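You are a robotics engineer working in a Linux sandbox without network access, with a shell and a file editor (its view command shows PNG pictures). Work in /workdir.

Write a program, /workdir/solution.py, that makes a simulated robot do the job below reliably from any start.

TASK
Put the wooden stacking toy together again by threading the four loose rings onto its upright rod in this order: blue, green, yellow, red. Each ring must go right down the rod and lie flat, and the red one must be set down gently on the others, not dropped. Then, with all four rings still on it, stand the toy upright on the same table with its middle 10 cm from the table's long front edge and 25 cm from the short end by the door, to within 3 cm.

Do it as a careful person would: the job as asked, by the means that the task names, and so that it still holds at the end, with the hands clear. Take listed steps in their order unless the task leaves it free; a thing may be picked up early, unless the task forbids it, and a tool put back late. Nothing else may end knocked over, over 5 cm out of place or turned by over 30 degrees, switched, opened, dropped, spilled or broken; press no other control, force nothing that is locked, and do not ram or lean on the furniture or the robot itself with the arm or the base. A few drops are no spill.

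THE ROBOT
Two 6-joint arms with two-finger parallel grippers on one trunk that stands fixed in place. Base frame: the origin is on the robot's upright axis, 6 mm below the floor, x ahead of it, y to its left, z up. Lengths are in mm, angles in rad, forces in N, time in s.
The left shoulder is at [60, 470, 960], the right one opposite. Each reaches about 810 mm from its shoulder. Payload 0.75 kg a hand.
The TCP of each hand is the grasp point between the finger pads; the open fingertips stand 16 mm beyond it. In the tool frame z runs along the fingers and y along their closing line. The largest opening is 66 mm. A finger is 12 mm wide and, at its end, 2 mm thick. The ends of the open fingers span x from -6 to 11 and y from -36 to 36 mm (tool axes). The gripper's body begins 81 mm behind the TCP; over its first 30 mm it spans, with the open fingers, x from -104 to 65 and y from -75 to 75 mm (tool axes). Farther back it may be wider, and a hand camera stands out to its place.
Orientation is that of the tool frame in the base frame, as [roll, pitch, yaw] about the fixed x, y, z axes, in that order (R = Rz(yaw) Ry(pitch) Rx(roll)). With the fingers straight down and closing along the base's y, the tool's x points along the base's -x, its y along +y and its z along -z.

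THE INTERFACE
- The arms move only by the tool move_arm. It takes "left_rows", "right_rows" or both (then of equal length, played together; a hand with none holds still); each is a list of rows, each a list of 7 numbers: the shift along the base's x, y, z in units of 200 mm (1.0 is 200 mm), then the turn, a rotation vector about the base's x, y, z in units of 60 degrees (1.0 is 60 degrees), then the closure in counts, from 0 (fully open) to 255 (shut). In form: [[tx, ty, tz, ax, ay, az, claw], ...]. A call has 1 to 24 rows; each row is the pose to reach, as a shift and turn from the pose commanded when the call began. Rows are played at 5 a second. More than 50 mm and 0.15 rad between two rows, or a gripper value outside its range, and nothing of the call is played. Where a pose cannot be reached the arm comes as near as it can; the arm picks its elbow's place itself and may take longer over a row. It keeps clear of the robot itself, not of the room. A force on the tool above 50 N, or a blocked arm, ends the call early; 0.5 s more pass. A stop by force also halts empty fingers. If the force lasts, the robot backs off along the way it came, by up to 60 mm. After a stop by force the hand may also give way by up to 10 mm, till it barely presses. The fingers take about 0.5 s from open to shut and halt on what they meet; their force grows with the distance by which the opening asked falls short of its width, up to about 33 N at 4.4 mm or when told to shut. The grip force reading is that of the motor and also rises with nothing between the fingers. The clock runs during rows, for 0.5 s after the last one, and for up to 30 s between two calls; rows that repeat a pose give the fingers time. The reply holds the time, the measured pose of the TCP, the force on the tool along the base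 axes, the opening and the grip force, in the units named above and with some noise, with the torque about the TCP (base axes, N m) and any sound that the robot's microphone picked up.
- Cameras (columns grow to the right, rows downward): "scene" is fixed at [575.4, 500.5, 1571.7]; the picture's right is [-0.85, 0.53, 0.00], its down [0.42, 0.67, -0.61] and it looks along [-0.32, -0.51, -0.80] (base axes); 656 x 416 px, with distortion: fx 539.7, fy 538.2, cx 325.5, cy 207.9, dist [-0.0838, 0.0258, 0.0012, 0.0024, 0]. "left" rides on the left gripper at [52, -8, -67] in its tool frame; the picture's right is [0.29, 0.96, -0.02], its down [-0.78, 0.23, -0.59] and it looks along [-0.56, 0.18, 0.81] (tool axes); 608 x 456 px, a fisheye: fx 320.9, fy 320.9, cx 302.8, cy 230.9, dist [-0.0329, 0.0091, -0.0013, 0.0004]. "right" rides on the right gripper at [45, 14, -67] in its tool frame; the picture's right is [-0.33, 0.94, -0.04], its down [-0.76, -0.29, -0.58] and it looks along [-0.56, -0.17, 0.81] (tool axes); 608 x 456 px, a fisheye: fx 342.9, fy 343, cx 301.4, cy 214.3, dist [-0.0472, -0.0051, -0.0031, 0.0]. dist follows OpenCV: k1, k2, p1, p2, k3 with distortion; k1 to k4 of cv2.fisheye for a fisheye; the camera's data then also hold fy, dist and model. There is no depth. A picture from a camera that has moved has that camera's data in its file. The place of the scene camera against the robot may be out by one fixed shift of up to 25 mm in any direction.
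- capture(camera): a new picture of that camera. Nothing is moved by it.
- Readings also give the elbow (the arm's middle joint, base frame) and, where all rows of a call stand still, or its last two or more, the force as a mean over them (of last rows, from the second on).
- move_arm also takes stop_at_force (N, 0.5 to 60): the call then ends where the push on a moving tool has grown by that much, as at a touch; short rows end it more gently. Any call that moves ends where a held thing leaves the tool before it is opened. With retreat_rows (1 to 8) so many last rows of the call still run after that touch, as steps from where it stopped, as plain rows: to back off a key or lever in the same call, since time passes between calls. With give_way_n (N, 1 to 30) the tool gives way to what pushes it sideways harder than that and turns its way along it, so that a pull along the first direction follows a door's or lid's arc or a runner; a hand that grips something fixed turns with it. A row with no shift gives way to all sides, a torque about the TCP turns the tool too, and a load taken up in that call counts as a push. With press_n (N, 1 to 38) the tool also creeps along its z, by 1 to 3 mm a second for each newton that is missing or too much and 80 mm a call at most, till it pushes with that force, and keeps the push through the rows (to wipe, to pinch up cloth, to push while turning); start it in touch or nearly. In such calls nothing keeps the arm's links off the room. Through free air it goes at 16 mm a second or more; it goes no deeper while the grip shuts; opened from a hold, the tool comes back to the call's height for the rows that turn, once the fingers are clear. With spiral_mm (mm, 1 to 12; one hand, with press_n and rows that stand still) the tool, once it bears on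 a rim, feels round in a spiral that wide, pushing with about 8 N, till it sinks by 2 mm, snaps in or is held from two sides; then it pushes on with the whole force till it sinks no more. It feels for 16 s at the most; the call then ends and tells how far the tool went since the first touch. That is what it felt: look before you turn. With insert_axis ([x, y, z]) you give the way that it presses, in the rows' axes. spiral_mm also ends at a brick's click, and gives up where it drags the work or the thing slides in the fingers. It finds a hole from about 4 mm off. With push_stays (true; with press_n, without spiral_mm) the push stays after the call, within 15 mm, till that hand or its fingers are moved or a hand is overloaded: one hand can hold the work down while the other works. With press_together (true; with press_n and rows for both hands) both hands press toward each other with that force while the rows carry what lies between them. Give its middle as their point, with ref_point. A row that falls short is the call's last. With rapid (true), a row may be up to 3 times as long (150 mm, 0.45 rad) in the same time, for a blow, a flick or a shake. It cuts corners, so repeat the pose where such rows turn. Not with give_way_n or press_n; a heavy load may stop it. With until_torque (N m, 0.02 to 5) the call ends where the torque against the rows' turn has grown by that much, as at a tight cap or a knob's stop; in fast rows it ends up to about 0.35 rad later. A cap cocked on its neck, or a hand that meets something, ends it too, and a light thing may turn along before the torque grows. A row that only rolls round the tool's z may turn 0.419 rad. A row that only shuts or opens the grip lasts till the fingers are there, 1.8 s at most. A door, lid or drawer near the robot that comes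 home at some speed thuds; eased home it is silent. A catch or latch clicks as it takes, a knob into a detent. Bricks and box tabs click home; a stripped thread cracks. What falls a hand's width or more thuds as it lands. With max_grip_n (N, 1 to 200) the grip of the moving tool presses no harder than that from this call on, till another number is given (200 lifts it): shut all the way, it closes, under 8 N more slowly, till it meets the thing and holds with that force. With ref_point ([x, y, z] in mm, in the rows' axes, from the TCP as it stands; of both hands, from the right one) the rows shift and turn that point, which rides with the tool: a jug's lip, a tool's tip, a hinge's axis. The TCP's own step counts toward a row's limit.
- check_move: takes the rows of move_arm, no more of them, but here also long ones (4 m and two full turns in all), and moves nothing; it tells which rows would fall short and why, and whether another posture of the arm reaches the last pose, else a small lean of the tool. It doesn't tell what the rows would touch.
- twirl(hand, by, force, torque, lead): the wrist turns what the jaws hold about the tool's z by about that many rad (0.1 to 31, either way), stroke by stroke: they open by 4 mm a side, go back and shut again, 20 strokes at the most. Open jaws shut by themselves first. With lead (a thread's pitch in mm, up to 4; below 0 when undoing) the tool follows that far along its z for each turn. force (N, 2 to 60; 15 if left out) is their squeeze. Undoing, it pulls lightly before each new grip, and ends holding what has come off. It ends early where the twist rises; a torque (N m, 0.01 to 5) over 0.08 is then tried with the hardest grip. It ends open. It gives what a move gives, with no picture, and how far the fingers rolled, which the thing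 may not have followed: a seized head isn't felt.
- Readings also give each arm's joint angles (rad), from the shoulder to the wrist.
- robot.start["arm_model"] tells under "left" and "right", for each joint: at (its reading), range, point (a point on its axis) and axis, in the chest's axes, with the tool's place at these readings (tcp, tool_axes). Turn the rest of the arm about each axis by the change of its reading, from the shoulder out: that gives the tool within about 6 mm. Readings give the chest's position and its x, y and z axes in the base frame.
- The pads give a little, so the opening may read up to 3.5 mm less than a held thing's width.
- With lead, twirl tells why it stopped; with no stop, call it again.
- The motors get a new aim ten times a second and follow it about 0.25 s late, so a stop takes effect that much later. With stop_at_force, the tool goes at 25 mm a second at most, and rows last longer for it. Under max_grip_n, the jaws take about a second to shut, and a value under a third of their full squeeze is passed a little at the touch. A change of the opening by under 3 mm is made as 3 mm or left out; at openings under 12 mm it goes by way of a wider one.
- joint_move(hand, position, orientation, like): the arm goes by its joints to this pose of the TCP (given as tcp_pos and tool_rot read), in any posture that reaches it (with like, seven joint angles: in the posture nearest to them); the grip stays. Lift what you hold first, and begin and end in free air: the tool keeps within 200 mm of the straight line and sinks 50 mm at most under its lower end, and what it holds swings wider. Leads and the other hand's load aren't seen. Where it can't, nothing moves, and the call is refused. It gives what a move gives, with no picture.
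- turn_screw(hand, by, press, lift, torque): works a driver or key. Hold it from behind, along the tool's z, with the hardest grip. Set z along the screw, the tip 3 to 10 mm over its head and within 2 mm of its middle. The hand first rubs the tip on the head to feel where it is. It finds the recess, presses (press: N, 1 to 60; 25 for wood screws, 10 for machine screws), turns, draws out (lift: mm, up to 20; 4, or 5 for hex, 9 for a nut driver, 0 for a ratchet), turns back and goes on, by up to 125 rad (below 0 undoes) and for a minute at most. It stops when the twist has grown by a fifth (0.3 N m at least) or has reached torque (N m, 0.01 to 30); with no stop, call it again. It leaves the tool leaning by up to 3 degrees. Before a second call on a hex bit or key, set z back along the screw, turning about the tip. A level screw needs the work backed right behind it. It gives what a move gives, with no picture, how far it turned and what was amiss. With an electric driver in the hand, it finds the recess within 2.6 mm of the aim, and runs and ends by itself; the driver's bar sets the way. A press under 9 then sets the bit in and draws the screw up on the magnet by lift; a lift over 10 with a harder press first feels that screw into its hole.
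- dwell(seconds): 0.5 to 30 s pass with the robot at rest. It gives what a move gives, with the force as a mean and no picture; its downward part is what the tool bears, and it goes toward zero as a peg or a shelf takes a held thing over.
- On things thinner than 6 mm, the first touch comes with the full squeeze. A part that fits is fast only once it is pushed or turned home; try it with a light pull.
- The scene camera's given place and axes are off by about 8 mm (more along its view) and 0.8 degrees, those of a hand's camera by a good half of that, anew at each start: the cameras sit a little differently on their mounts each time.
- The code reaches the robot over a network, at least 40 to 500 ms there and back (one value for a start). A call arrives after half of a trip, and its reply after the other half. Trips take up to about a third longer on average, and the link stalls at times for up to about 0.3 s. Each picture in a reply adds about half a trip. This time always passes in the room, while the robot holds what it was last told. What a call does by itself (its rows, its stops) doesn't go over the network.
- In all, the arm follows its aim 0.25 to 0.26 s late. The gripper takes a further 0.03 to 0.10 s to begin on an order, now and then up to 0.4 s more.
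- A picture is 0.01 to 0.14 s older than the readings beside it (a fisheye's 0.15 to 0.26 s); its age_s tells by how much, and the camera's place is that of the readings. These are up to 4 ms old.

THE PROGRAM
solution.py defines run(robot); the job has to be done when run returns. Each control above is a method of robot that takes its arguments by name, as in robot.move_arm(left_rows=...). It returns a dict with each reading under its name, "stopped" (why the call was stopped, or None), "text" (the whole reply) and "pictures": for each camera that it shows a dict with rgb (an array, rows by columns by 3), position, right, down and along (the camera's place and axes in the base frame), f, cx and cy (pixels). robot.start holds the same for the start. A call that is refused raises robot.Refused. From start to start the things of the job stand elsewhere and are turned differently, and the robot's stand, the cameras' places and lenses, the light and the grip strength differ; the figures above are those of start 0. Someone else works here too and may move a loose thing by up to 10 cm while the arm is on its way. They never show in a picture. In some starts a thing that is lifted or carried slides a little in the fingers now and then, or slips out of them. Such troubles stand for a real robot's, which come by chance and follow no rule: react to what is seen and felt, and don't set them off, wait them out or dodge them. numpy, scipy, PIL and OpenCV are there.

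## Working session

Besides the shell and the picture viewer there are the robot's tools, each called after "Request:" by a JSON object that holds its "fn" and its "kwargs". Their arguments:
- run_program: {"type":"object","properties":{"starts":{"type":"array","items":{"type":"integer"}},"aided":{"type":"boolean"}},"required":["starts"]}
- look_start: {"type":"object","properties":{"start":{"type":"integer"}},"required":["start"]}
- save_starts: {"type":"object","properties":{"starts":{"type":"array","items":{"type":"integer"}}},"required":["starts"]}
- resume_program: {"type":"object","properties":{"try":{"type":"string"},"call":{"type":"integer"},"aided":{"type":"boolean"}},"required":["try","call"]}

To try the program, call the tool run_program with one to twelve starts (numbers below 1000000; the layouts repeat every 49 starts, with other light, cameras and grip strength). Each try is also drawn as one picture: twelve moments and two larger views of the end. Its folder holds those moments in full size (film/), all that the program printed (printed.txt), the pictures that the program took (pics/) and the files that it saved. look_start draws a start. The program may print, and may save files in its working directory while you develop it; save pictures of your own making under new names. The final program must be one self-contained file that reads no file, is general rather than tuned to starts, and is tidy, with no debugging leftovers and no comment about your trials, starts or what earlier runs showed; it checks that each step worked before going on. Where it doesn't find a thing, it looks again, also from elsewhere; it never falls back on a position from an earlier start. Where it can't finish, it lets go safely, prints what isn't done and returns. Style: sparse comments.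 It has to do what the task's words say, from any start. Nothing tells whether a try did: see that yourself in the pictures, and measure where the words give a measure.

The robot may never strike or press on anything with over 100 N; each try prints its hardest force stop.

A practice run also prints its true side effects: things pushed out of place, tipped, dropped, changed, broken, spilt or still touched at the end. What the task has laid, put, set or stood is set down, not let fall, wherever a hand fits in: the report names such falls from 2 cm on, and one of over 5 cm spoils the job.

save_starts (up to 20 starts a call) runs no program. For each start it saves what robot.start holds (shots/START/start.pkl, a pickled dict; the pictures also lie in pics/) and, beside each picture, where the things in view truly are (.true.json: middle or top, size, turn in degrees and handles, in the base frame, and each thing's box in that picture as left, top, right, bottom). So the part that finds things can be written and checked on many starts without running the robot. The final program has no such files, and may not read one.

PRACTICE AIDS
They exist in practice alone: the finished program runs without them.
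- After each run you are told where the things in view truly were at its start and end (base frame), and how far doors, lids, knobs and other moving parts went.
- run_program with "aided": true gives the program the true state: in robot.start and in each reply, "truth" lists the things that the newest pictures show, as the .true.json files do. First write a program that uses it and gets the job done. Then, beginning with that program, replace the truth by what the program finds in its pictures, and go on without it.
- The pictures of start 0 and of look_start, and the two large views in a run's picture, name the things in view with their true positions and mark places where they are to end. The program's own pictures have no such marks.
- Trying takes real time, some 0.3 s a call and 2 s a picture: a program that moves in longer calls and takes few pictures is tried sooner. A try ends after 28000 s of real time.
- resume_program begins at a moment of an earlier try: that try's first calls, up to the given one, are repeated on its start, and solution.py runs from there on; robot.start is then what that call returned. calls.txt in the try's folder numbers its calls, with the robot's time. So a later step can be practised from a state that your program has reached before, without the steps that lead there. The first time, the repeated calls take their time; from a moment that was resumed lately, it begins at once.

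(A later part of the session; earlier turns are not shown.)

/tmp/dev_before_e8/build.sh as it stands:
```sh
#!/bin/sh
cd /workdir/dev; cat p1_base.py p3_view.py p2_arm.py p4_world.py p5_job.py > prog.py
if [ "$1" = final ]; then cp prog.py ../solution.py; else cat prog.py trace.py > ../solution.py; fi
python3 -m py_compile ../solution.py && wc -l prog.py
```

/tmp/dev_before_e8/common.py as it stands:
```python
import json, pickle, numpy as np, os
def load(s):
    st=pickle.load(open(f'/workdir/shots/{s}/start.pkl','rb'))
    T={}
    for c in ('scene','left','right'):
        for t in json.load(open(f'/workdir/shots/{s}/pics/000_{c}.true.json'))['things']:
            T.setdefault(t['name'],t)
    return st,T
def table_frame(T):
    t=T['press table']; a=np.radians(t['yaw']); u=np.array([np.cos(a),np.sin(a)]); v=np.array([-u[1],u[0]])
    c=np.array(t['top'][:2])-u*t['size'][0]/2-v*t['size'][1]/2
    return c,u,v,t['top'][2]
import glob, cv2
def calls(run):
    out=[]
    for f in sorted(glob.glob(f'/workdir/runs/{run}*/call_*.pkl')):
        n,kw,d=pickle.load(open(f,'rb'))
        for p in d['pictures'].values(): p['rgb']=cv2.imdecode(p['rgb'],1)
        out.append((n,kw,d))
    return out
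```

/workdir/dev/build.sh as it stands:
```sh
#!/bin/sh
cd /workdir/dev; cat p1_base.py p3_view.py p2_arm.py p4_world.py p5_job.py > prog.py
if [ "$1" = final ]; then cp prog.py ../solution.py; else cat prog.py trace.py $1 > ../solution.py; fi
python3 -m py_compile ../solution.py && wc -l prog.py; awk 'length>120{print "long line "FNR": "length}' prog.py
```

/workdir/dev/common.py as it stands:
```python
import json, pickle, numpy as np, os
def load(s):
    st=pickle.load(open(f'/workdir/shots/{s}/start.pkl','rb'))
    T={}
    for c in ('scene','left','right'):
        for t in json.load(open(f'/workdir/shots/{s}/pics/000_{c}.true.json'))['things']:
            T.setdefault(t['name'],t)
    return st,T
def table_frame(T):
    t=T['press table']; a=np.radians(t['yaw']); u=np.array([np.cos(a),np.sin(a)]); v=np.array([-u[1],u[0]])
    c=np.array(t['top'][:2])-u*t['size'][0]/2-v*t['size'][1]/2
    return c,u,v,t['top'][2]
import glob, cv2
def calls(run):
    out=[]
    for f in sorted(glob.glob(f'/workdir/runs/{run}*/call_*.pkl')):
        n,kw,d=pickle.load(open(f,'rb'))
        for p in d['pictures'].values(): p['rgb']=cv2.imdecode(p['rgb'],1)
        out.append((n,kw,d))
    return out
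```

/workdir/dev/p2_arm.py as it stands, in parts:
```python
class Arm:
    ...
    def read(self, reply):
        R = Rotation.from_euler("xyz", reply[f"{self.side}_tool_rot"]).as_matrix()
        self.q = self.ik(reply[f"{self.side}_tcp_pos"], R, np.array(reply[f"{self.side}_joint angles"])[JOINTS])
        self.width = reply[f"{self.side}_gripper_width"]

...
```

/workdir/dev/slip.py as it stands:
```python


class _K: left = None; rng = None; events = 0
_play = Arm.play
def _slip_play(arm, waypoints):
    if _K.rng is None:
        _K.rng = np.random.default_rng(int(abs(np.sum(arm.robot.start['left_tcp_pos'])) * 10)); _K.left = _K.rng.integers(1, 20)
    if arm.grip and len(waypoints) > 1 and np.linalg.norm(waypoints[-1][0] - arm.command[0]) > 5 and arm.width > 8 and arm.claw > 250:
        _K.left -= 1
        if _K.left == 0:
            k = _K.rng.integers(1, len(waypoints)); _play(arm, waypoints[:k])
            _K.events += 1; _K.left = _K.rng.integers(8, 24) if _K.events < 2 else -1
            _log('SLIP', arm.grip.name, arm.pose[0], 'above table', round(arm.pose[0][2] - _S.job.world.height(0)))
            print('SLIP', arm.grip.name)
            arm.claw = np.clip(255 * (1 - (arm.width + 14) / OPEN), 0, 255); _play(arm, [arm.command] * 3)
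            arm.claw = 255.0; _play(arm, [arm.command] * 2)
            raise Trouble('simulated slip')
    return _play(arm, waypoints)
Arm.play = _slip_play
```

View /workdir/runs/022_start107/film.png

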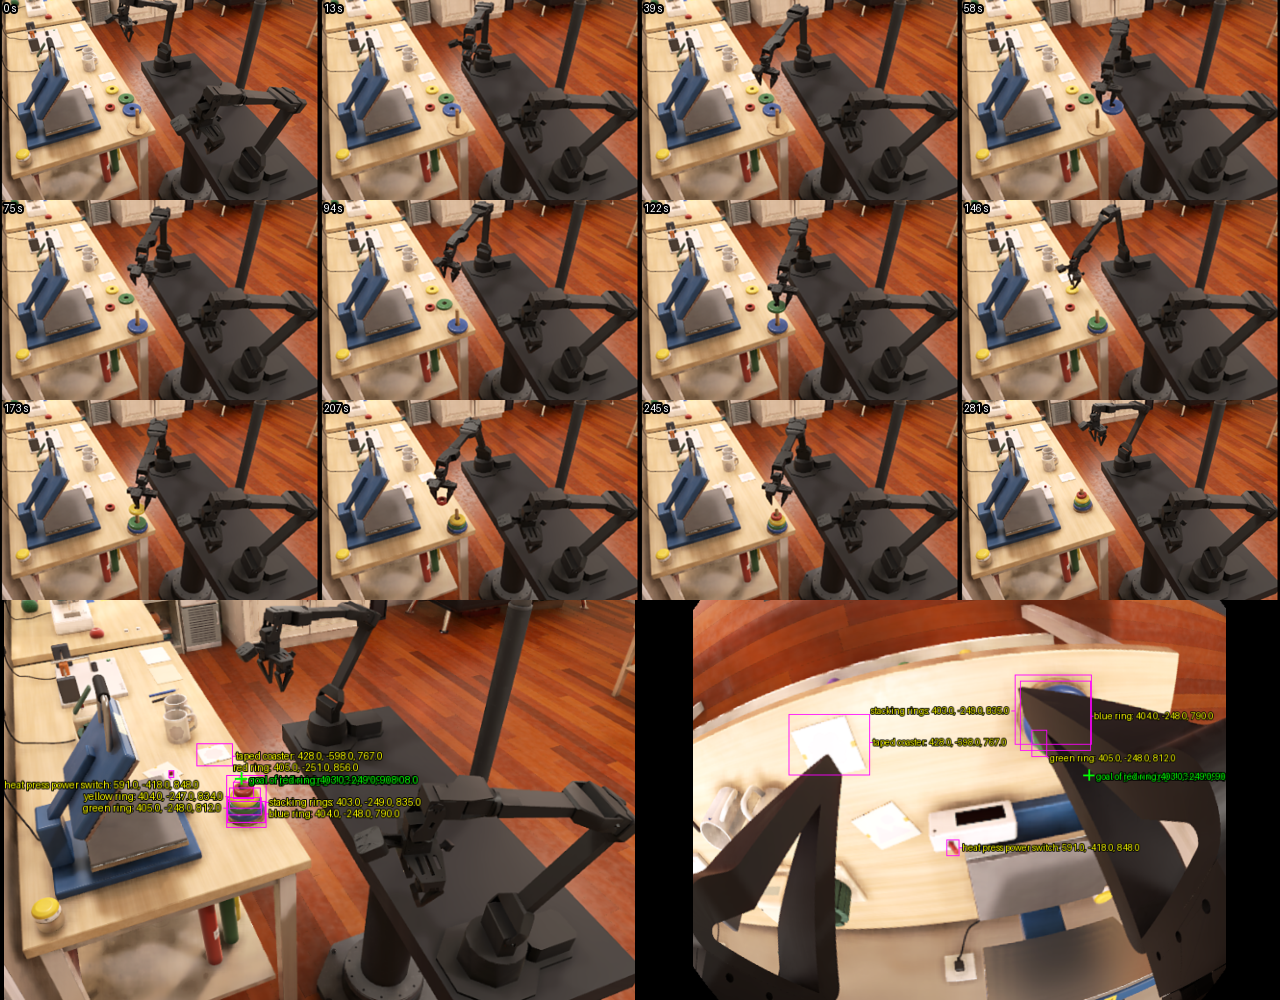

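```bash
cd /workdir/dev; cat > goal.py <<'EOF'
# goal.py start:x,y ... : distance of the toy from the goal (u, v)
from common import *
import sys
for a in sys.argv[1:]:
    s,xy=a.split(':'); T=load(int(s)%49)[1]
    if 'press table' not in T: print(s,'no table'); continue
    c,u,v,z=table_frame(T); p=np.array(eval(xy))-c; k=25*T['press table']['size'][0]/1545
    e=np.array([p@u+k-250,p@v+k-100]); print(s,np.round(e),round(np.hypot(*e)),end='; ')
print()
EOF
python3 goal.py 0:456,86 1:460,70 8:417,98 12:426,89 31:439,201
python3 goal.py 100:410,124 101:465,112 102:499,70 103:488,64 104:471,170 105:455,23 106:423,95 107:403,-249 108:432,84 109:449,151 110:430,85 111:513,29
grep -n "take left Grip(red" -A22 ../runs/022_start111/log.txt | cut -c1-180 | head -70
```

```text
0 [ 1. -2.] 2; 1 [12.  2.] 12; 8 [ 0. -9.] 9; 12 [-0. -0.] 1; 31 [-0. -0.] 1; 
100 [10. -6.] 11; 101 [11. -7.] 13; 102 [ 7. -6.] 9; 103 [7. 2.] 7; 104 [10. -6.] 12; 105 [4. 1.] 4; 106 [ 7. -7.] 9; 107 [ 8. -5.] 10; 108 [ 9. -4.] 10; 109 [ 5. -3.] 6; 110 [ 5. -1.] 5; 111 [ 7. -3.] 8; 
143:[130   245]  take left Grip(red tilt 21 side 0 w 57.5)
144-[131   249]   go l [566.5  78.4 937.9] err [ 1.  -2.6  5.4] [-0.4 -0.5  0.1] w 65.6
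145-[133   252]   open_to 66.0 -> 65.6
146-[134   254]   go l [580.7  67.4 821.9] err [ 0.1  1.2 -2.9] [0.1 0.1 0.2] w 65.6
147-[135   254]   see l r1.00/0.82 [761.5 104.6  -1.1]
148-[136   256]   go l [580.8  67.3 807.8] err [-0.7  2.1 -3.3] [0.4 0.4 0.4] w 65.6
149-[137   258]   go l [580.8  67.3 807.8] err [ 1.9 -1.9  5. ] [-0.5 -0.6  0. ] w 65.6
150-[138   259]   go l [580.8  67.3 807.8] err [-2.2  0.8 -4.7] [ 0.5  0.5 -0. ] w 65.6
151-[139   262]   go l [582.7  65.8 783.5] err [-0.4 -3.4  3.8] [-0.3 -0.5 -0.4] w 65.6
152-[140   263]   go l [582.7  65.8 783.5] err [ 1.5 -2.4  4.1] [-0.3 -0.5 -0.2] w 65.6
153-[140   263]   EXC Trouble('the fingers did not get down around the red ring')
154-[140   263] let_go
155-[141   264]  open_to 77.6 -> 65.6
156-[141   264]  withdraw left
157-[142   267]   go l [583.5  64.  832.7] err [2.1 0.5 4. ] [-0.4 -0.4  0.1] w 65.6
158-[142   267] stack red
159:[142   267]  take left Grip(red tilt 21 side 0 w 57.5)
160-[146   273]   open_to 66.0 -> 65.6
161-[147   275]   go l [580.8  67.3 821.8] err [-1.5 -3.3  1.5] [-0.3 -0.  -0.3] w 65.6
162-[148   275]   see l r1.00/0.86 [761.4 104.6  -1.1]
163-[149   278]   go l [580.8  67.3 807.7] err [ 0.6 -0.7  2.4] [-0.3 -0.  -0.1] w 65.6
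164-[150   281]   go l [582.7  65.8 783.5] err [ 0.8 -0.4  0.2] [ 0.  -0.2 -0.2] w 65.6
165-[151   282]   open_to 0 -> 54.7
166-[152   284]   go l [582.7  65.8 821.5] err [1.5 0.6 3.7] [-0.1 -0.2  0.2] w 54.7
167-[152   284]  thread left
168-[152   284]   aim_at_rod left
169-[155   290]    held red 0.84/0.82 shift [-1.2  0.   0.1] turn [-0.7  0.2  0.3] tip 3.1 w 54.7
170-[155   290]    see l y0.62/0.80 t1.00/0.80 [761.3 104.6  -1.2]
171-[157   295]    go l [387.2 178.3 927.8] err [0.7 0.4 3.1] [-0.2 -0.3  0.1] w 54.7
172-[158   295]    held red 0.84/0.86 shift [-1.3 -0.   0.2] turn [-0.7  0.5  0.3] tip 3.2 w 54.7
173-[158   295]    see l y0.83/0.96 t0.44/0.94 [761.5 104.6  -1.2]
174-[159   297]    go l [387.1 178.5 922. ] err [0.3 0.1 0.9] [-0.  -0.1  0.1] w 54.7
175-[160   300]   go l [387.1 178.5 907. ] err [-0.4 -0.3  1.2] [ 0.1 -0.3 -0.2] w 54.7
176-[161   300]   held red 0.84/0.86 shift [-1.6  0.   0.7] turn [-0.7 -0.1  0.3] tip 3.5 w 54.7
177-[161   300]   see l y0.72/0.93 [761.6 104.6  -1.2]
178-[162   304]   go l [386.9 178.6 867.6] err [-2.3 -1.4  0.8] [-0.1 -0.3 -0.4] w 54.7
179-[163   304]   held red 0.71/0.83 shift [-1.  -0.1 -0. ] turn [ 0.   0.2 -0. ] tip 3.1 w 54.7
180-[163   304]   see l y0.47/1.00 t0.56/1.00 [761.7 104.6  -1.2]
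181-[164   308]   go l [387.1 178.5 858.7] err [-0.9 -2.4  3.5] [-0.1 -0.3 -0.6] w 54.7
```

```bash
cd /workdir/dev; cat > t15.py <<'EOF'
from common import *
import re
np.set_printoptions(precision=1,suppress=True)
for s in range(49):
    T=load(s)[1]
    if 'press table' in T: print(s,T['press table']['size'],round(T['press table']['size'][0]/1545,3), T['blue ring']['size'] if 'blue ring' in T else '', end=' | ' if s%2==0 else '\n')
    else: print(s,'none', end=' | ' if s%2==0 else '\n')
print()
for d in sorted(glob.glob('/workdir/runs/022_start*')):
    L=open(d+'/log.txt').read()
    print(d[-3:], re.findall(r'corner True.*',L)[-1], re.findall(r"'toy': array\((.*?)\)",L)[-1])
EOF
python3 t15.py
```

```text
0 [1545.0, 648.0] 1.0 [105.0, 100.0, 21.0] | 1 [1610.0, 674.0] 1.042 [110.0, 104.0, 22.0]
2 [1546.0, 658.0] 1.001 [106.0, 101.0, 21.0] | 3 [1602.0, 664.0] 1.037 [108.0, 103.0, 22.0]
4 [1539.0, 653.0] 0.996 [106.0, 101.0, 21.0] | 5 [1556.0, 657.0] 1.007 [105.0, 100.0, 21.0]
6 [1539.0, 654.0] 0.996 [106.0, 101.0, 21.0] | 7 [1572.0, 658.0] 1.017 [106.0, 101.0, 21.0]
8 [1527.0, 650.0] 0.988 [105.0, 100.0, 21.0] | 9 [1655.0, 701.0] 1.071 [112.0, 106.0, 22.0]
10 [1578.0, 656.0] 1.021 [106.0, 101.0, 21.0] | 11 [1515.0, 660.0] 0.981 [105.0, 100.0, 21.0]
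12 [1536.0, 662.0] 0.994 [105.0, 100.0, 21.0] | 13 [1591.0, 672.0] 1.03 [110.0, 104.0, 22.0]
14 [1626.0, 693.0] 1.052 [110.0, 105.0, 22.0] | 15 [1563.0, 680.0] 1.012 [108.0, 103.0, 22.0]
16 [1551.0, 665.0] 1.004 [106.0, 101.0, 21.0] | 17 [1555.0, 651.0] 1.006 [106.0, 101.0, 21.0]
18 [1575.0, 660.0] 1.019 [106.0, 101.0, 21.0] | 19 [1606.0, 676.0] 1.039 [110.0, 105.0, 22.0]
20 none | 21 [1526.0, 644.0] 0.988 [105.0, 100.0, 21.0]
22 [1566.0, 665.0] 1.014 [106.0, 101.0, 21.0] | 23 [1549.0, 647.0] 1.003 [106.0, 101.0, 21.0]
24 [1609.0, 674.0] 1.041 [110.0, 105.0, 22.0] | 25 [1534.0, 659.0] 0.993 [105.0, 100.0, 21.0]
26 [1575.0, 657.0] 1.019 [106.0, 100.0, 21.0] | 27 [1519.0, 647.0] 0.983 [105.0, 100.0, 21.0]
28 none | 29 [1658.0, 682.0] 1.073 [111.0, 106.0, 22.0]
30 none | 31 [1539.0, 658.0] 0.996 [105.0, 100.0, 21.0]
32 [1564.0, 674.0] 1.012 [108.0, 103.0, 22.0] | 33 [1586.0, 675.0] 1.027 [108.0, 103.0, 22.0]
34 [1593.0, 664.0] 1.031 [108.0, 103.0, 22.0] | 35 [1579.0, 681.0] 1.022 [108.0, 103.0, 22.0]
36 [1596.0, 685.0] 1.033 [110.0, 105.0, 22.0] | 37 none
38 [1622.0, 683.0] 1.05 [110.0, 105.0, 22.0] | 39 [1554.0, 645.0] 1.006 [105.0, 100.0, 21.0]
40 [1579.0, 657.0] 1.022 [106.0, 101.0, 21.0] | 41 none
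42 none | 43 [1636.0, 678.0] 1.059 [110.0, 105.0, 22.0]
44 [1556.0, 644.0] 1.007 [105.0, 100.0, 21.0] | 45 [1567.0, 663.0] 1.014 [108.0, 103.0, 22.0]
46 [1594.0, 677.0] 1.032 [108.0, 103.0, 22.0] | 47 [1609.0, 677.0] 1.041 [110.0, 104.0, 22.0]
48 [1597.0, 693.0] 1.034 [110.0, 105.0, 22.0] | 
100 corner True [159.2 215.3 725.8] -42 goal [411.9 122.3 725.8] [] [413.7, 121.1, 725.9]
101 corner True [221.4 225.5 749.3] -45 goal [468.9 119.5 749.3] [] [469.5, 118.3, 749.4]
102 corner True [253.  181.1 740.1] -46 goal [498.6  70.7 740.1] [] [498.3,  70.9, 740.1]
103 corner True [237.1 167.7 726.1] -44 goal [486.4  65.9 726.1] [] [487.8,  64.9, 726. ]
104 corner True [203.7 252.7 744.5] -41 goal [457.9 164.1 744.5] [] [459.9, 162.8, 744.5]
105 corner True [222.1 147.3 746.8] -50 goal [459.4  20.1 746.8] [] [460.9,  20.6, 746.7]
106 corner True [179.4 205.6 715.8] -49 goal [418.9  82.5 715.8] [] [419.5,  82.4, 715.9]
107 corner True [281.2  -7.8 762.5] -85 goal [ 402.6 -248.2  762.5] [] [ 403.8, -247.9,  762.4]
108 corner True [188.8 211.8 730.4] -49 goal [428.3  88.7 730.4] [] [430.4,  86.6, 730.5]
109 corner True [204.4 255.  741.1] -44 goal [453.7 153.2 741.1] [] [454.3, 150.9, 741.2]
110 corner True [193.1 195.4 735. ] -42 goal [445.8 102.5 735. ] [] [446.9, 101. , 734.9]
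111 corner True [282.9 152.3 761.7] -51 goal [517.9  21.  761.7] [] [517.8,  18.5, 761.8]
```

Request:
{"fn": "look_start", "kwargs": {"start": 8}}

```text
time: 0.0
left_tcp_pos: [308.8, 282.4, 1156.6]
left_tool_rot: [3.136, -0.009, 3.14]
left_force: [-0.4, 0.1, -0.8]
left_wrist_torque: [-0.01, -0.03, 0.0]
left_gripper_width: 66.0
left_gripper_force: 0.0
left_joint angles: [0.644, -0.105, 0.0, 1.365, 0.002, 1.892, 0.642]
left_elbow: [82.1, 453.0, 1265.1]
right_tcp_pos: [289.5, -25.0, 1083.3]
right_tool_rot: [-3.128, -0.007, 3.142]
right_force: [0.0, -0.7, -0.5]
right_wrist_torque: [0.03, -0.01, 0.03]
right_gripper_width: 66.0
right_gripper_force: 0.1
right_joint angles: [1.094, 0.649, 0.0, 0.508, 0.0, 1.998, 1.094]
right_elbow: [165.0, -267.1, 1163.0]
chest position: [-0.1, 0.0, 960.2]
chest axes: [[1.0, 0.0, 0.0], [0.0, 1.0, 0.0], [0.0, 0.0, 1.0]]
pictures: runs/023_start8/pics/000_scene.png, runs/023_start8/pics/000_right.png, runs/023_start8/pics/000_left.png
```

View /workdir/runs/023_start8/pics/000_scene.png

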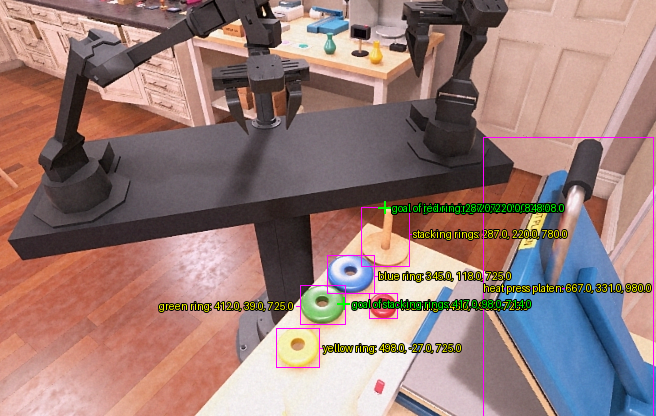

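Request:
{"fn": "look_start", "kwargs": {"start": 29}}

```text
time: 0.0
left_tcp_pos: [333.0, 254.4, 1087.4]
left_tool_rot: [3.135, -0.007, -3.141]
left_force: [-0.2, 0.4, -0.5]
left_wrist_torque: [-0.02, 0.01, 0.01]
left_gripper_width: 66.0
left_gripper_force: 0.2
left_joint angles: [0.668, -0.028, 0.0, 1.513, -0.002, 1.667, 0.668]
left_elbow: [100.0, 438.0, 1262.0]
right_tcp_pos: [288.0, -35.4, 1085.3]
right_tool_rot: [-3.129, -0.007, -3.14]
right_force: [1.2, 3.5, 2.9]
right_wrist_torque: [-0.12, 0.09, -0.03]
right_gripper_width: 66.0
right_gripper_force: 0.1
right_joint angles: [1.087, 0.574, 0.0, 0.637, 0.0, 1.946, 1.086]
right_elbow: [158.9, -281.2, 1179.8]
chest position: [0.1, -0.1, 959.8]
chest axes: [[1.0, 0.0, 0.0], [0.0, 1.0, 0.0], [0.0, 0.0, 1.0]]
pictures: runs/024_start29/pics/000_scene.png, runs/024_start29/pics/000_right.png, runs/024_start29/pics/000_left.png
```

Request:
{"fn": "look_start", "kwargs": {"start": 11}}

```text
time: 0.0
left_tcp_pos: [332.7, 311.6, 1107.7]
left_tool_rot: [3.136, -0.005, 3.14]
left_force: [-0.2, -0.5, -0.3]
left_wrist_torque: [0.02, 0.04, 0.02]
left_gripper_width: 65.9
left_gripper_force: 0.0
left_joint angles: [0.527, -0.131, 0.0, 1.56, -0.002, 1.721, 0.525]
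left_elbow: [77.0, 459.9, 1264.9]
right_tcp_pos: [290.2, -11.5, 1054.3]
right_tool_rot: [-3.128, -0.005, 3.142]
right_force: [-0.4, -1.1, -0.9]
right_wrist_torque: [0.04, 0.02, 0.0]
right_gripper_width: 65.9
right_gripper_force: 0.0
right_joint angles: [1.107, 0.661, 0.0, 0.59, -0.002, 1.906, 1.105]
right_elbow: [164.0, -263.1, 1160.1]
chest position: [0.0, 0.0, 960.0]
chest axes: [[1.0, 0.0, 0.0], [0.0, 1.0, 0.0], [0.0, 0.0, 1.0]]
pictures: runs/025_start11/pics/000_scene.png, runs/025_start11/pics/000_right.png, runs/025_start11/pics/000_left.png
```

Request:
{"fn": "look_start", "kwargs": {"start": 9}}

```text
time: 0.0
left_tcp_pos: [396.5, 470.6, 1125.6]
left_tool_rot: [-3.141, -0.01, 3.14]
left_force: [0.3, -0.4, 0.2]
left_wrist_torque: [0.0, 0.03, -0.02]
left_gripper_width: 66.0
left_gripper_force: 0.1
left_joint angles: [-0.002, -0.047, 0.0, 1.407, 0.0, 1.792, -0.003]
left_elbow: [105.0, 470.1, 1261.9]
right_tcp_pos: [317.9, -388.2, 1129.7]
right_tool_rot: [-3.138, -0.007, -3.14]
right_force: [0.3, 0.4, 0.0]
right_wrist_torque: [0.0, 0.0, -0.01]
right_gripper_width: 66.0
right_gripper_force: 0.1
right_joint angles: [0.307, -0.264, 0.0, 1.618, 0.0, 1.796, 0.305]
right_elbow: [40.1, -476.1, 1265.1]
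chest position: [0.2, 0.2, 960.1]
chest axes: [[1.0, 0.0, 0.0], [0.0, 1.0, 0.0], [0.0, 0.0, 1.0]]
pictures: runs/026_start9/pics/000_scene.png, runs/026_start9/pics/000_right.png, runs/026_start9/pics/000_left.png
```

Request:
{"fn": "look_start", "kwargs": {"start": 27}}

```text
time: 0.0
left_tcp_pos: [287.8, 207.0, 1141.6]
left_tool_rot: [3.135, -0.009, 3.142]
left_force: [-0.2, -0.2, 0.6]
left_wrist_torque: [0.02, 0.01, -0.01]
left_gripper_width: 65.9
left_gripper_force: 0.1
left_joint angles: [0.857, 0.007, 0.0, 1.288, 0.002, 1.859, 0.855]
left_elbow: [99.9, 423.0, 1260.1]
right_tcp_pos: [282.0, -67.3, 1046.9]
right_tool_rot: [-3.13, -0.006, -3.14]
right_force: [-0.3, -1.3, -0.7]
right_wrist_torque: [-0.02, 0.01, 0.01]
right_gripper_width: 65.9
right_gripper_force: 0.1
right_joint angles: [1.066, 0.37, 0.0, 1.107, 0.0, 1.679, 1.065]
right_elbow: [139.3, -326.0, 1218.0]
chest position: [-0.1, 0.2, 960.0]
chest axes: [[1.0, 0.0, 0.0], [0.0, 1.0, 0.0], [0.0, 0.0, 1.0]]
pictures: runs/027_start27/pics/000_scene.png, runs/027_start27/pics/000_right.png, runs/027_start27/pics/000_left.png
```

```bash
cd /workdir; python3 -c "
import cv2,numpy as np
I=[cv2.resize(cv2.imread(f'runs/{r}/pics/000_scene.png'),(984,624),interpolation=cv2.INTER_CUBIC) for r in ('024_start29','025_start11','026_start9','027_start27')]
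cv2.imwrite('dev/z.png',np.vstack([np.hstack(I[:2]),np.hstack(I[2:])]))"; ls runs/024_start29 runs/024_start29/pics
```

```text
runs/024_start29:
pics

runs/024_start29/pics:
000_left.json
000_left.png
000_right.json
000_right.png
000_scene.json
000_scene.png
```

View /workdir/dev/z.png

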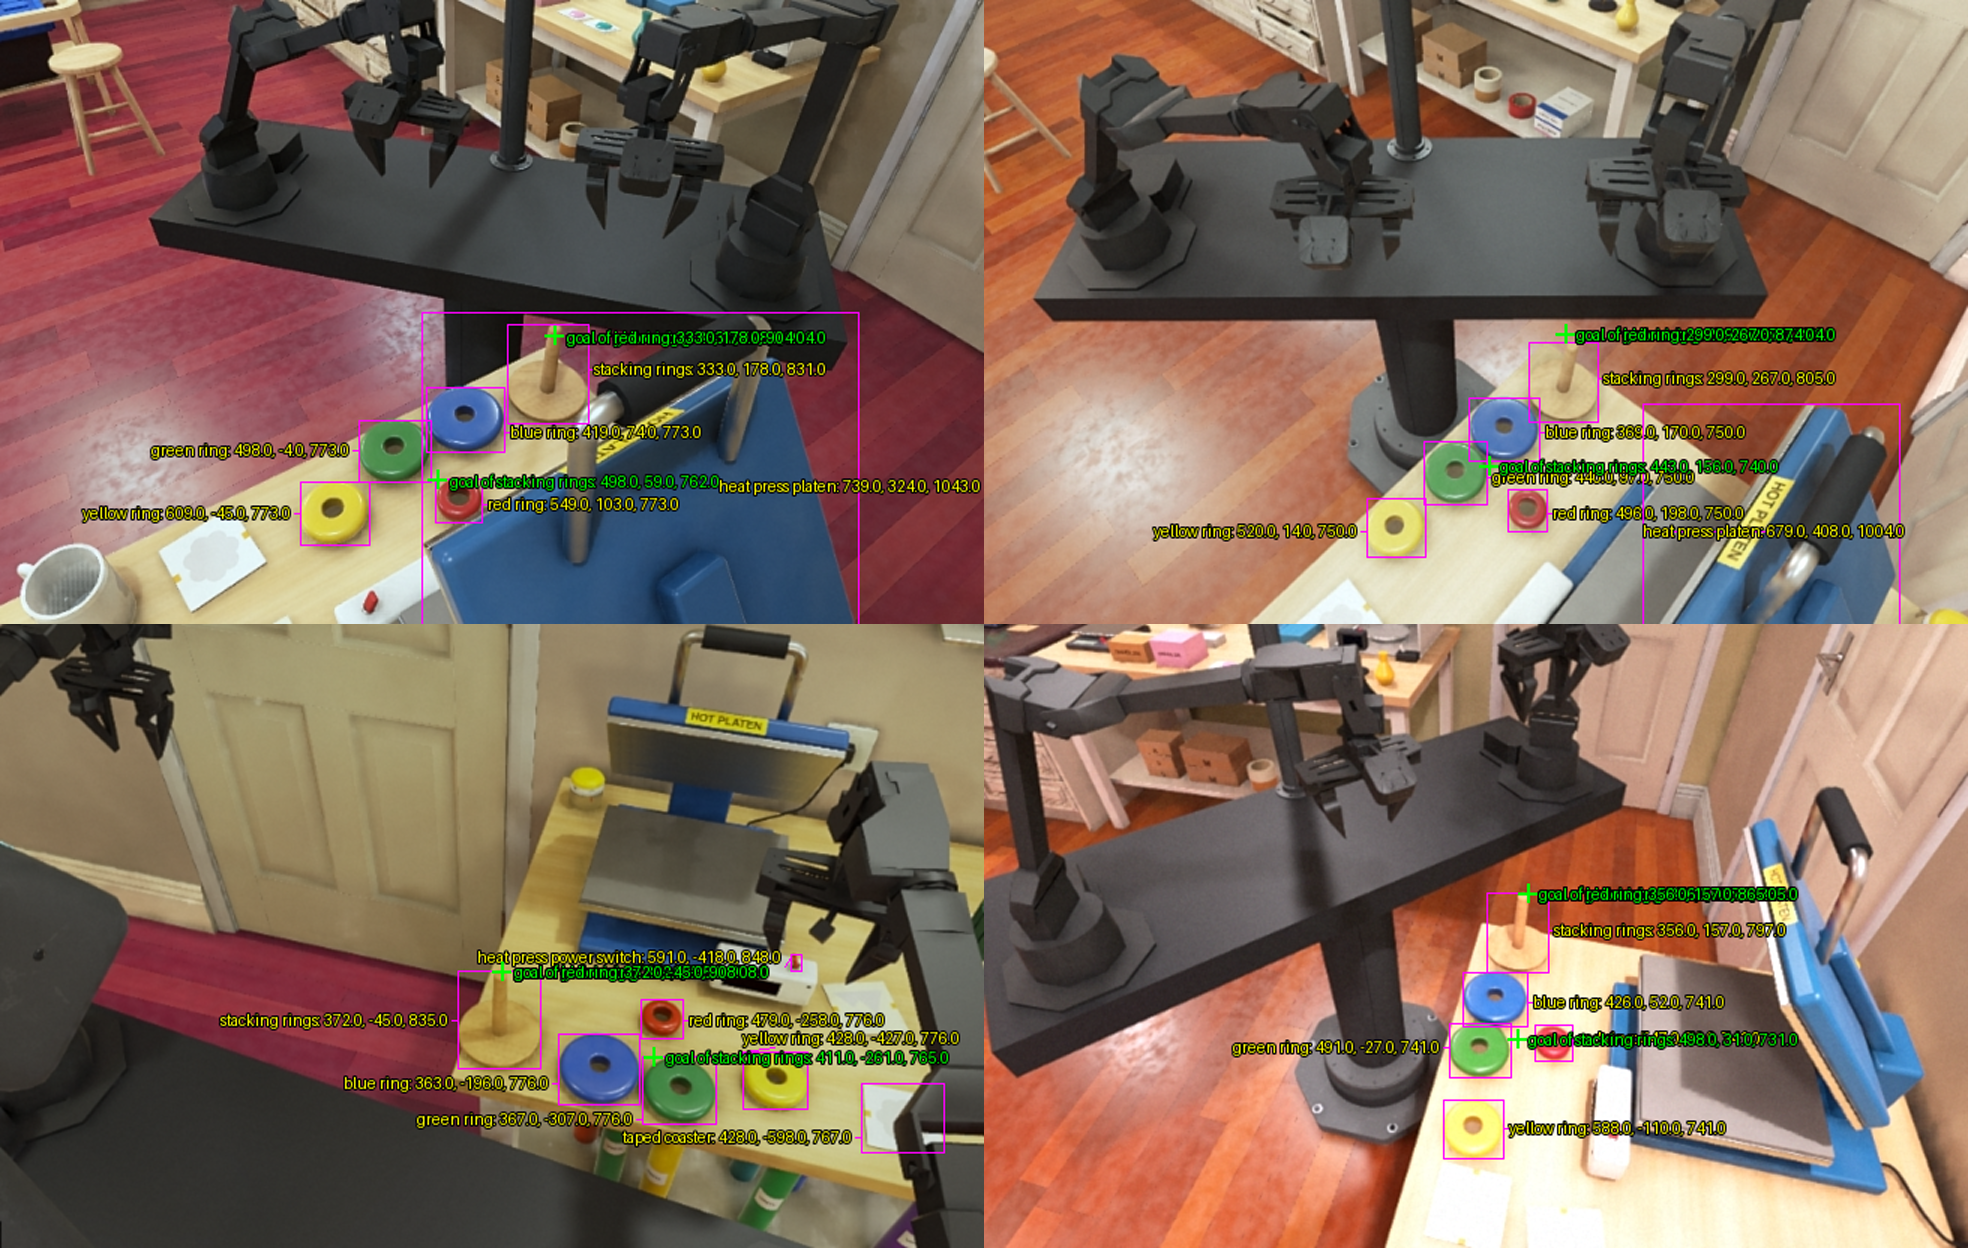

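```bash
cd /workdir/dev; python3 goal.py 29:498,59 11:443,156 9:411,-261 27:498,31
```

```text
29 [22. -1.] 22; 11 [-3. -3.] 4; 9 [21.  2.] 21; 27 [-1. -6.] 6; 
```

```bash
cd /workdir/dev; cp prog.py prog_022.py; ./build.sh slip.py
```

```text
1358 prog.py
```

Request:
{"fn": "run_program", "kwargs": {"starts": [14,15,16,17,19,20,21,23,24,25,26,28], "aided": true}}

```text
start 14: the program ran to its end; ended at 371 s after 198 calls; force stops 0; side effects: none; picture: runs/028_start14/film.png
truly, at the start (base frame, mm): blue ring middle [335.0, 124.0, 764.0], turned 136.0 degrees; stacking rings middle [264.0, 228.0, 822.0], turned 151.0 degrees; green ring middle [410.0, 45.0, 764.0], turned 136.0 degrees; yellow ring middle [530.0, 11.0, 764.0], turned 50.0 degrees; red ring middle [462.0, 167.0, 764.0], turned -71.0 degrees; press table top [1016.0, -89.0, 753.0], turned -44.0 degrees; heat press platen middle [664.0, 369.0, 1031.0], turned to 49.9 degrees (shut 0.0, open 50.0); heat press middle [667.0, 336.0, 835.0], turned -44.0 degrees; heat press power switch middle [649.0, 110.0, 835.0], turned to -0.0 degrees (shut 0.0, open 48.0)
truly, at the end (base frame, mm): blue ring middle [405.0, 109.0, 778.0], turned 141.0 degrees; stacking rings middle [404.0, 111.0, 822.0], turned 153.0 degrees; green ring middle [406.0, 110.0, 799.0], turned 134.0 degrees; yellow ring middle [406.0, 110.0, 821.0], turned 48.0 degrees; red ring middle [405.0, 109.0, 843.0], turned -140.0 degrees; press table top [1016.0, -89.0, 753.0], turned -44.0 degrees; heat press platen middle [664.0, 369.0, 1031.0], turned to 49.9 degrees (shut 0.0, open 50.0)
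truly, parts that move: heat press platen turns from 0 (shut) to 50 (open) degrees: 49.9 at the start, 49.9 to 49.9 on the way, 49.9 at the end; heat press power switch turns from 0 (shut) to 48 (open) degrees: -0 at the start, -0 to -0 on the way, -0 at the end
SLIP green
Trying again: simulated slip.
Trying again: the yellow ring has moved.
SLIP yellow
Trying again: simulated slip.
Done: all four rings are on the toy, and it stands at its place.

start 15: the program ran to its end; ended at 433 s after 209 calls; force stops 0; side effects: none; picture: runs/028_start15/film.png
truly, at the start (base frame, mm): blue ring middle [403.0, 56.0, 761.0], turned 142.0 degrees; stacking rings middle [301.0, 133.0, 818.0], turned -47.0 degrees; green ring middle [483.0, -13.0, 761.0], turned 142.0 degrees; yellow ring middle [582.0, -70.0, 761.0], turned 111.0 degrees; red ring middle [528.0, 108.0, 761.0], turned 115.0 degrees; press table top [1078.0, -85.0, 751.0], turned -38.0 degrees
truly, at the end (base frame, mm): blue ring middle [480.0, 44.0, 774.0], turned 127.0 degrees; stacking rings middle [479.0, 46.0, 818.0], turned -39.0 degrees; green ring middle [481.0, 45.0, 796.0], turned 144.0 degrees; yellow ring middle [478.0, 46.0, 817.0], turned 134.0 degrees; red ring middle [482.0, 47.0, 839.0], turned 91.0 degrees; press table top [1078.0, -85.0, 751.0], turned -38.0 degrees
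truly, parts that move: heat press platen turns from 0 (shut) to 50 (open) degrees: 49.9 at the start, 49.9 to 49.9 on the way, 49.9 at the end; heat press power switch turns from 0 (shut) to 48 (open) degrees: -0 at the start, -0 to -0 on the way, -0 at the end
SLIP green
Trying again: simulated slip.
SLIP red
Trying again: simulated slip.
Done: all four rings are on the toy, and it stands at its place.

start 16: the program ran to its end; ended at 166 s after 84 calls; force stops 0; side effects: stacking rings blue was dropped, not set down; picture: runs/028_start16/film.png
truly, at the start (base frame, mm): blue ring middle [361.0, 98.0, 752.0], turned 129.0 degrees; stacking rings middle [301.0, 204.0, 807.0], turned 143.0 degrees; green ring middle [424.0, 14.0, 752.0], turned 129.0 degrees; yellow ring middle [524.0, -73.0, 752.0], turned -31.0 degrees; red ring middle [460.0, 128.0, 752.0], turned 121.0 degrees; press table top [982.0, -185.0, 741.0], turned -51.0 degrees; heat press platen middle [704.0, 292.0, 1009.0], turned to 49.9 degrees (shut 0.0, open 50.0); heat press power switch middle [658.0, 47.0, 820.0], turned to -0.0 degrees (shut 0.0, open 48.0)
truly, at the end (base frame, mm): blue ring middle [352.0, 247.0, 762.0], turned 132.0 degrees; stacking rings middle [301.0, 204.0, 807.0], turned 143.0 degrees; green ring middle [424.0, 14.0, 752.0], turned 129.0 degrees; yellow ring middle [524.0, -73.0, 752.0], turned -31.0 degrees; red ring middle [460.0, 128.0, 752.0], turned 121.0 degrees; press table top [982.0, -185.0, 741.0], turned -51.0 degrees
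truly, parts that move: heat press platen turns from 0 (shut) to 50 (open) degrees: 49.9 at the start, 49.9 to 49.9 on the way, 49.9 at the end; heat press power switch turns from 0 (shut) to 48 (open) degrees: -0 at the start, -0 to -0 on the way, -0 at the end
SLIP blue
Trying again: simulated slip.
Stopped: the blue ring was not found. Not done: thread the blue ring, thread the green ring, thread the yellow ring, thread the red ring, stand the toy at its place.

start 17: the program ran to its end; ended at 383 s after 200 calls; force stops 0; side effects: none; picture: runs/028_start17/film.png
truly, at the start (base frame, mm): blue ring middle [387.0, 79.0, 757.0], turned 136.0 degrees; stacking rings middle [320.0, 181.0, 813.0], turned 133.0 degrees; green ring middle [459.0, 4.0, 757.0], turned 136.0 degrees; yellow ring middle [537.0, -83.0, 757.0], turned 64.0 degrees; red ring middle [492.0, 135.0, 757.0], turned -58.0 degrees; press table top [1035.0, -128.0, 746.0], turned -44.0 degrees; heat press platen middle [697.0, 311.0, 1015.0], turned to 49.9 degrees (shut 0.0, open 50.0)
truly, at the end (base frame, mm): blue ring middle [465.0, 66.0, 770.0], turned 140.0 degrees; stacking rings middle [464.0, 64.0, 813.0], turned 135.0 degrees; green ring middle [466.0, 63.0, 791.0], turned 138.0 degrees; yellow ring middle [465.0, 64.0, 812.0], turned 77.0 degrees; red ring middle [465.0, 65.0, 833.0], turned -67.0 degrees; press table top [1035.0, -128.0, 746.0], turned -44.0 degrees
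truly, parts that move: heat press platen turns from 0 (shut) to 50 (open) degrees: 49.9 at the start, 49.9 to 49.9 on the way, 49.9 at the end; heat press power switch turns from 0 (shut) to 48 (open) degrees: -0 at the start, -0 to -0 on the way, -0 at the end; dial turns from 0 (shut) to 355 (open) degrees: 0 at the start, 0 to 0 on the way, 0 at the end
SLIP yellow
Trying again: simulated slip.
Done: all four rings are on the toy, and it stands at its place.

start 19: the program ran to its end; ended at 441 s after 235 calls; force stops 0; side effects: none; picture: runs/028_start19/film.png
truly, at the start (base frame, mm): blue ring middle [393.0, 117.0, 785.0], turned 141.0 degrees; stacking rings middle [308.0, 213.0, 842.0], turned -124.0 degrees; green ring middle [474.0, 45.0, 785.0], turned 141.0 degrees; yellow ring middle [578.0, -15.0, 785.0], turned -55.0 degrees; red ring middle [505.0, 175.0, 785.0], turned 156.0 degrees; press table top [1078.0, -45.0, 774.0], turned -39.0 degrees
truly, at the end (base frame, mm): blue ring middle [463.0, 109.0, 798.0], turned 146.0 degrees; stacking rings middle [464.0, 109.0, 842.0], turned -119.0 degrees; green ring middle [466.0, 108.0, 820.0], turned 146.0 degrees; yellow ring middle [464.0, 110.0, 842.0], turned -45.0 degrees; red ring middle [465.0, 109.0, 864.0], turned 147.0 degrees; press table top [1078.0, -45.0, 774.0], turned -39.0 degrees; heat press platen middle [697.0, 381.0, 1052.0], turned to 49.9 degrees (shut 0.0, open 50.0)
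truly, parts that move: heat press platen turns from 0 (shut) to 50 (open) degrees: 49.9 at the start, 49.9 to 49.9 on the way, 49.9 at the end; heat press power switch turns from 0 (shut) to 48 (open) degrees: -0 at the start, -0 to -0 on the way, -0 at the end; mug press left jaw slides from 0 (shut) to 9 (open) mm: 0 at the start, 0 to 0 on the way, 0 at the end
SLIP yellow
Trying again: simulated slip.
SLIP yellow
Trying again: simulated slip.
Done: all four rings are on the toy, and it stands at its place.

start 20: the program ran to its end; ended at 285 s after 165 calls; force stops 0; side effects: stacking rings red was dropped, not set down; picture: runs/028_start20/film.png
truly, at the start (base frame, mm): blue ring middle [405.0, 175.0, 752.0], turned 141.0 degrees; stacking rings middle [325.0, 267.0, 808.0], turned 123.0 degrees; green ring middle [483.0, 104.0, 752.0], turned 141.0 degrees; yellow ring middle [575.0, 18.0, 752.0], turned -168.0 degrees; red ring middle [506.0, 241.0, 752.0], turned -97.0 degrees; heat press platen middle [699.0, 427.0, 1009.0], turned to 49.9 degrees (shut 0.0, open 50.0)
truly, at the end (base frame, mm): blue ring middle [329.0, 267.0, 765.0], turned 141.0 degrees; stacking rings middle [328.0, 268.0, 808.0], turned 120.0 degrees; green ring middle [330.0, 267.0, 786.0], turned 138.0 degrees; yellow ring middle [328.0, 266.0, 807.0], turned 175.0 degrees; red ring middle [327.0, 268.0, 828.0], turned -111.0 degrees; press table top [1071.0, 11.0, 741.0], turned -39.0 degrees
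truly, parts that move: heat press platen turns from 0 (shut) to 50 (open) degrees: 49.9 at the start, 49.9 to 49.9 on the way, 49.9 at the end; heat press power switch turns from 0 (shut) to 48 (open) degrees: -0 at the start, -0 to -0 on the way, -0 at the end; dial turns from 0 (shut) to 355 (open) degrees: 0 at the start, 0 to 0 on the way, 0 at the end
SLIP yellow
Trying again: simulated slip.
SLIP red
Trying again: simulated slip.
Stopped: the red ring was not found. Not done: thread the red ring, stand the toy at its place.

start 21: the program ran to its end; ended at 274 s after 146 calls; force stops 0; side effects: none; picture: runs/028_start21/film.png
truly, at the start (base frame, mm): blue ring middle [391.0, 172.0, 739.0], turned 140.0 degrees; stacking rings middle [315.0, 262.0, 794.0], turned 150.0 degrees; green ring middle [466.0, 102.0, 739.0], turned 140.0 degrees; yellow ring middle [566.0, 22.0, 739.0], turned -6.0 degrees; red ring middle [502.0, 233.0, 739.0], turned 138.0 degrees; press table top [1039.0, 7.0, 728.0], turned -40.0 degrees; heat press platen middle [684.0, 419.0, 995.0], turned to 49.9 degrees (shut 0.0, open 50.0)
truly, at the end (base frame, mm): blue ring middle [316.0, 260.0, 751.0], turned 141.0 degrees; stacking rings middle [316.0, 261.0, 794.0], turned 150.0 degrees; green ring middle [317.0, 259.0, 772.0], turned 140.0 degrees; yellow ring middle [317.0, 260.0, 793.0], turned -5.0 degrees; red ring middle [315.0, 261.0, 814.0], turned 127.0 degrees; heat press platen middle [684.0, 419.0, 995.0], turned to 49.9 degrees (shut 0.0, open 50.0)
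truly, parts that move: heat press platen turns from 0 (shut) to 50 (open) degrees: 49.9 at the start, 49.9 to 49.9 on the way, 49.9 at the end; heat press power switch turns from 0 (shut) to 48 (open) degrees: -0 at the start, -0 to -0 on the way, -0 at the end
SLIP green
Trying again: simulated slip.
SLIP red
Trying again: simulated slip.
Stopped: the red ring was not found. Not done: thread the red ring, stand the toy at its place.

start 23: the program ran to its end; ended at 464 s after 246 calls; force stops 0; side effects: none; picture: runs/028_start23/film.png
truly, at the start (base frame, mm): blue ring middle [381.0, 93.0, 730.0], turned 136.0 degrees; stacking rings middle [296.0, 183.0, 786.0], turned 60.0 degrees; green ring middle [453.0, 18.0, 730.0], turned 136.0 degrees; yellow ring middle [552.0, -66.0, 730.0], turned -38.0 degrees; red ring middle [493.0, 139.0, 730.0], turned -115.0 degrees; press table top [1024.0, -119.0, 720.0], turned -44.0 degrees; heat press platen middle [692.0, 320.0, 987.0], turned to 49.9 degrees (shut 0.0, open 50.0); heat press middle [694.0, 288.0, 798.0], turned -44.0 degrees; heat press power switch middle [675.0, 71.0, 798.0], turned to -0.0 degrees (shut 0.0, open 48.0); taped coaster middle [658.0, -132.0, 722.0], turned 131.0 degrees
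truly, at the end (base frame, mm): blue ring middle [458.0, 75.0, 743.0], turned 114.0 degrees; stacking rings middle [460.0, 77.0, 786.0], turned 64.0 degrees; green ring middle [462.0, 77.0, 764.0], turned 139.0 degrees; yellow ring middle [461.0, 77.0, 785.0], turned -26.0 degrees; red ring middle [461.0, 78.0, 806.0], turned -120.0 degrees; press table top [1024.0, -119.0, 720.0], turned -44.0 degrees
truly, parts that move: heat press platen turns from 0 (shut) to 50 (open) degrees: 49.9 at the start, 49.9 to 49.9 on the way, 49.9 at the end; heat press power switch turns from 0 (shut) to 48 (open) degrees: -0 at the start, -0 to -0 on the way, -0 at the end; mug press left jaw slides from 0 (shut) to 8 (open) mm: 0 at the start, 0 to 0 on the way, 0 at the end
SLIP blue
Trying again: simulated slip.
Trying again: the blue ring has moved.
SLIP yellow
Trying again: simulated slip.
Done: all four rings are on the toy, and it stands at its place.

start 24: the program ran to its end; ended at 131 s after 69 calls; force stops 0; side effects: stacking rings green tipped; picture: runs/028_start24/film.png
truly, at the start (base frame, mm): blue ring middle [431.0, 31.0, 780.0], turned 137.0 degrees; stacking rings middle [348.0, 130.0, 838.0], turned 154.0 degrees; green ring middle [506.0, -47.0, 780.0], turned 137.0 degrees; yellow ring middle [627.0, -92.0, 780.0], turned -93.0 degrees; red ring middle [567.0, 58.0, 780.0], turned 84.0 degrees; press table top [1103.0, -181.0, 769.0], turned -43.0 degrees
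truly, at the end (base frame, mm): blue ring middle [353.0, 131.0, 793.0], turned 136.0 degrees; stacking rings middle [352.0, 132.0, 838.0], turned 154.0 degrees; green ring middle [452.0, 255.0, 780.0], turned 142.0 degrees; yellow ring middle [627.0, -92.0, 780.0], turned -93.0 degrees; red ring middle [567.0, 58.0, 780.0], turned 84.0 degrees
truly, parts that move: heat press platen turns from 0 (shut) to 50 (open) degrees: 49.9 at the start, 49.9 to 49.9 on the way, 49.9 at the end; heat press power switch turns from 0 (shut) to 48 (open) degrees: -0 at the start, -0 to -0 on the way, -0 at the end
SLIP green
Trying again: simulated slip.
Stopped: the green ring was not found. Not done: thread the green ring, thread the yellow ring, thread the red ring, stand the toy at its place.

start 25: the program ran to its end; ended at 416 s after 214 calls; force stops 0; side effects: none; picture: runs/028_start25/film.png
truly, at the start (base frame, mm): blue ring middle [406.0, 58.0, 735.0], turned 129.0 degrees; stacking rings middle [339.0, 167.0, 791.0], turned 134.0 degrees; green ring middle [467.0, -25.0, 735.0], turned 129.0 degrees; yellow ring middle [530.0, -125.0, 735.0], turned -44.0 degrees; red ring middle [552.0, 77.0, 735.0], turned -29.0 degrees; press table top [1018.0, -225.0, 725.0], turned -51.0 degrees
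truly, at the end (base frame, mm): blue ring middle [483.0, 31.0, 748.0], turned 131.0 degrees; stacking rings middle [482.0, 32.0, 791.0], turned 135.0 degrees; green ring middle [484.0, 32.0, 769.0], turned 134.0 degrees; yellow ring middle [484.0, 31.0, 790.0], turned -27.0 degrees; red ring middle [482.0, 32.0, 811.0], turned -38.0 degrees; press table top [1018.0, -225.0, 725.0], turned -51.0 degrees
truly, parts that move: heat press platen turns from 0 (shut) to 50 (open) degrees: 49.9 at the start, 49.9 to 49.9 on the way, 49.9 at the end; heat press power switch turns from 0 (shut) to 48 (open) degrees: -0 at the start, -0 to -0 on the way, -0 at the end; mug press left jaw slides from 0 (shut) to 8 (open) mm: 0 at the start, 0 to 0 on the way, 0 at the end; dial turns from 0 (shut) to 355 (open) degrees: 0 at the start, 0 to 0 on the way, 0 at the end
SLIP blue
Trying again: simulated slip.
SLIP yellow
Trying again: simulated slip.
Trying again: the yellow ring has moved.
Done: all four rings are on the toy, and it stands at its place.

start 26: the program ran to its end; ended at 434 s after 227 calls; force stops 0; side effects: none; picture: runs/028_start26/film.png
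truly, at the start (base frame, mm): blue ring middle [397.0, 120.0, 731.0], turned 141.0 degrees; stacking rings middle [323.0, 214.0, 787.0], turned 130.0 degrees; green ring middle [477.0, 50.0, 731.0], turned 141.0 degrees; yellow ring middle [581.0, -24.0, 731.0], turned -107.0 degrees; red ring middle [519.0, 172.0, 731.0], turned 154.0 degrees; press table top [1069.0, -33.0, 721.0], turned -39.0 degrees; heat press platen middle [690.0, 378.0, 988.0], turned to 49.9 degrees (shut 0.0, open 50.0); heat press power switch middle [697.0, 128.0, 799.0], turned to -0.0 degrees (shut 0.0, open 48.0)
truly, at the end (base frame, mm): blue ring middle [474.0, 112.0, 744.0], turned 147.0 degrees; stacking rings middle [476.0, 111.0, 787.0], turned 135.0 degrees; green ring middle [476.0, 110.0, 765.0], turned 147.0 degrees; yellow ring middle [476.0, 110.0, 786.0], turned -88.0 degrees; red ring middle [474.0, 111.0, 807.0], turned 147.0 degrees; press table top [1069.0, -33.0, 721.0], turned -39.0 degrees
truly, parts that move: heat press platen turns from 0 (shut) to 50 (open) degrees: 49.9 at the start, 49.9 to 49.9 on the way, 49.9 at the end; heat press power switch turns from 0 (shut) to 48 (open) degrees: -0 at the start, -0 to -0 on the way, -0 at the end; dial turns from 0 (shut) to 355 (open) degrees: 0 at the start, 0 to 0 on the way, 0 at the end; mug press left jaw slides from 0 (shut) to 8 (open) mm: 0 at the start, 0 to 0 on the way, 0 at the end
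SLIP yellow
Trying again: simulated slip.
SLIP toy
Trying again: simulated slip.
Done: all four rings are on the toy, and it stands at its place.

start 28: the program ran to its end; ended at 359 s after 178 calls; force stops 0; side effects: none; picture: runs/028_start28/film.png
truly, at the start (base frame, mm): blue ring middle [419.0, 165.0, 756.0], turned 142.0 degrees; stacking rings middle [341.0, 260.0, 813.0], turned 131.0 degrees; green ring middle [501.0, 94.0, 756.0], turned 142.0 degrees; yellow ring middle [597.0, 18.0, 756.0], turned 160.0 degrees; red ring middle [529.0, 248.0, 756.0], turned 145.0 degrees; heat press platen middle [718.0, 436.0, 1023.0], turned to 49.9 degrees (shut 0.0, open 50.0)
truly, at the end (base frame, mm): blue ring middle [491.0, 155.0, 769.0], turned 146.0 degrees; stacking rings middle [493.0, 156.0, 813.0], turned 131.0 degrees; green ring middle [493.0, 154.0, 791.0], turned 145.0 degrees; yellow ring middle [492.0, 154.0, 813.0], turned 145.0 degrees; red ring middle [494.0, 154.0, 835.0], turned 74.0 degrees; press table top [1106.0, 18.0, 745.0], turned -38.0 degrees
truly, parts that move: heat press platen turns from 0 (shut) to 50 (open) degrees: 49.9 at the start, 49.9 to 49.9 on the way, 49.9 at the end; heat press power switch turns from 0 (shut) to 48 (open) degrees: -0 at the start, -0 to -0 on the way, -0 at the end
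SLIP blue
Trying again: simulated slip.
SLIP yellow
Trying again: simulated slip.
Done: all four rings are on the toy, and it stands at its place.
```

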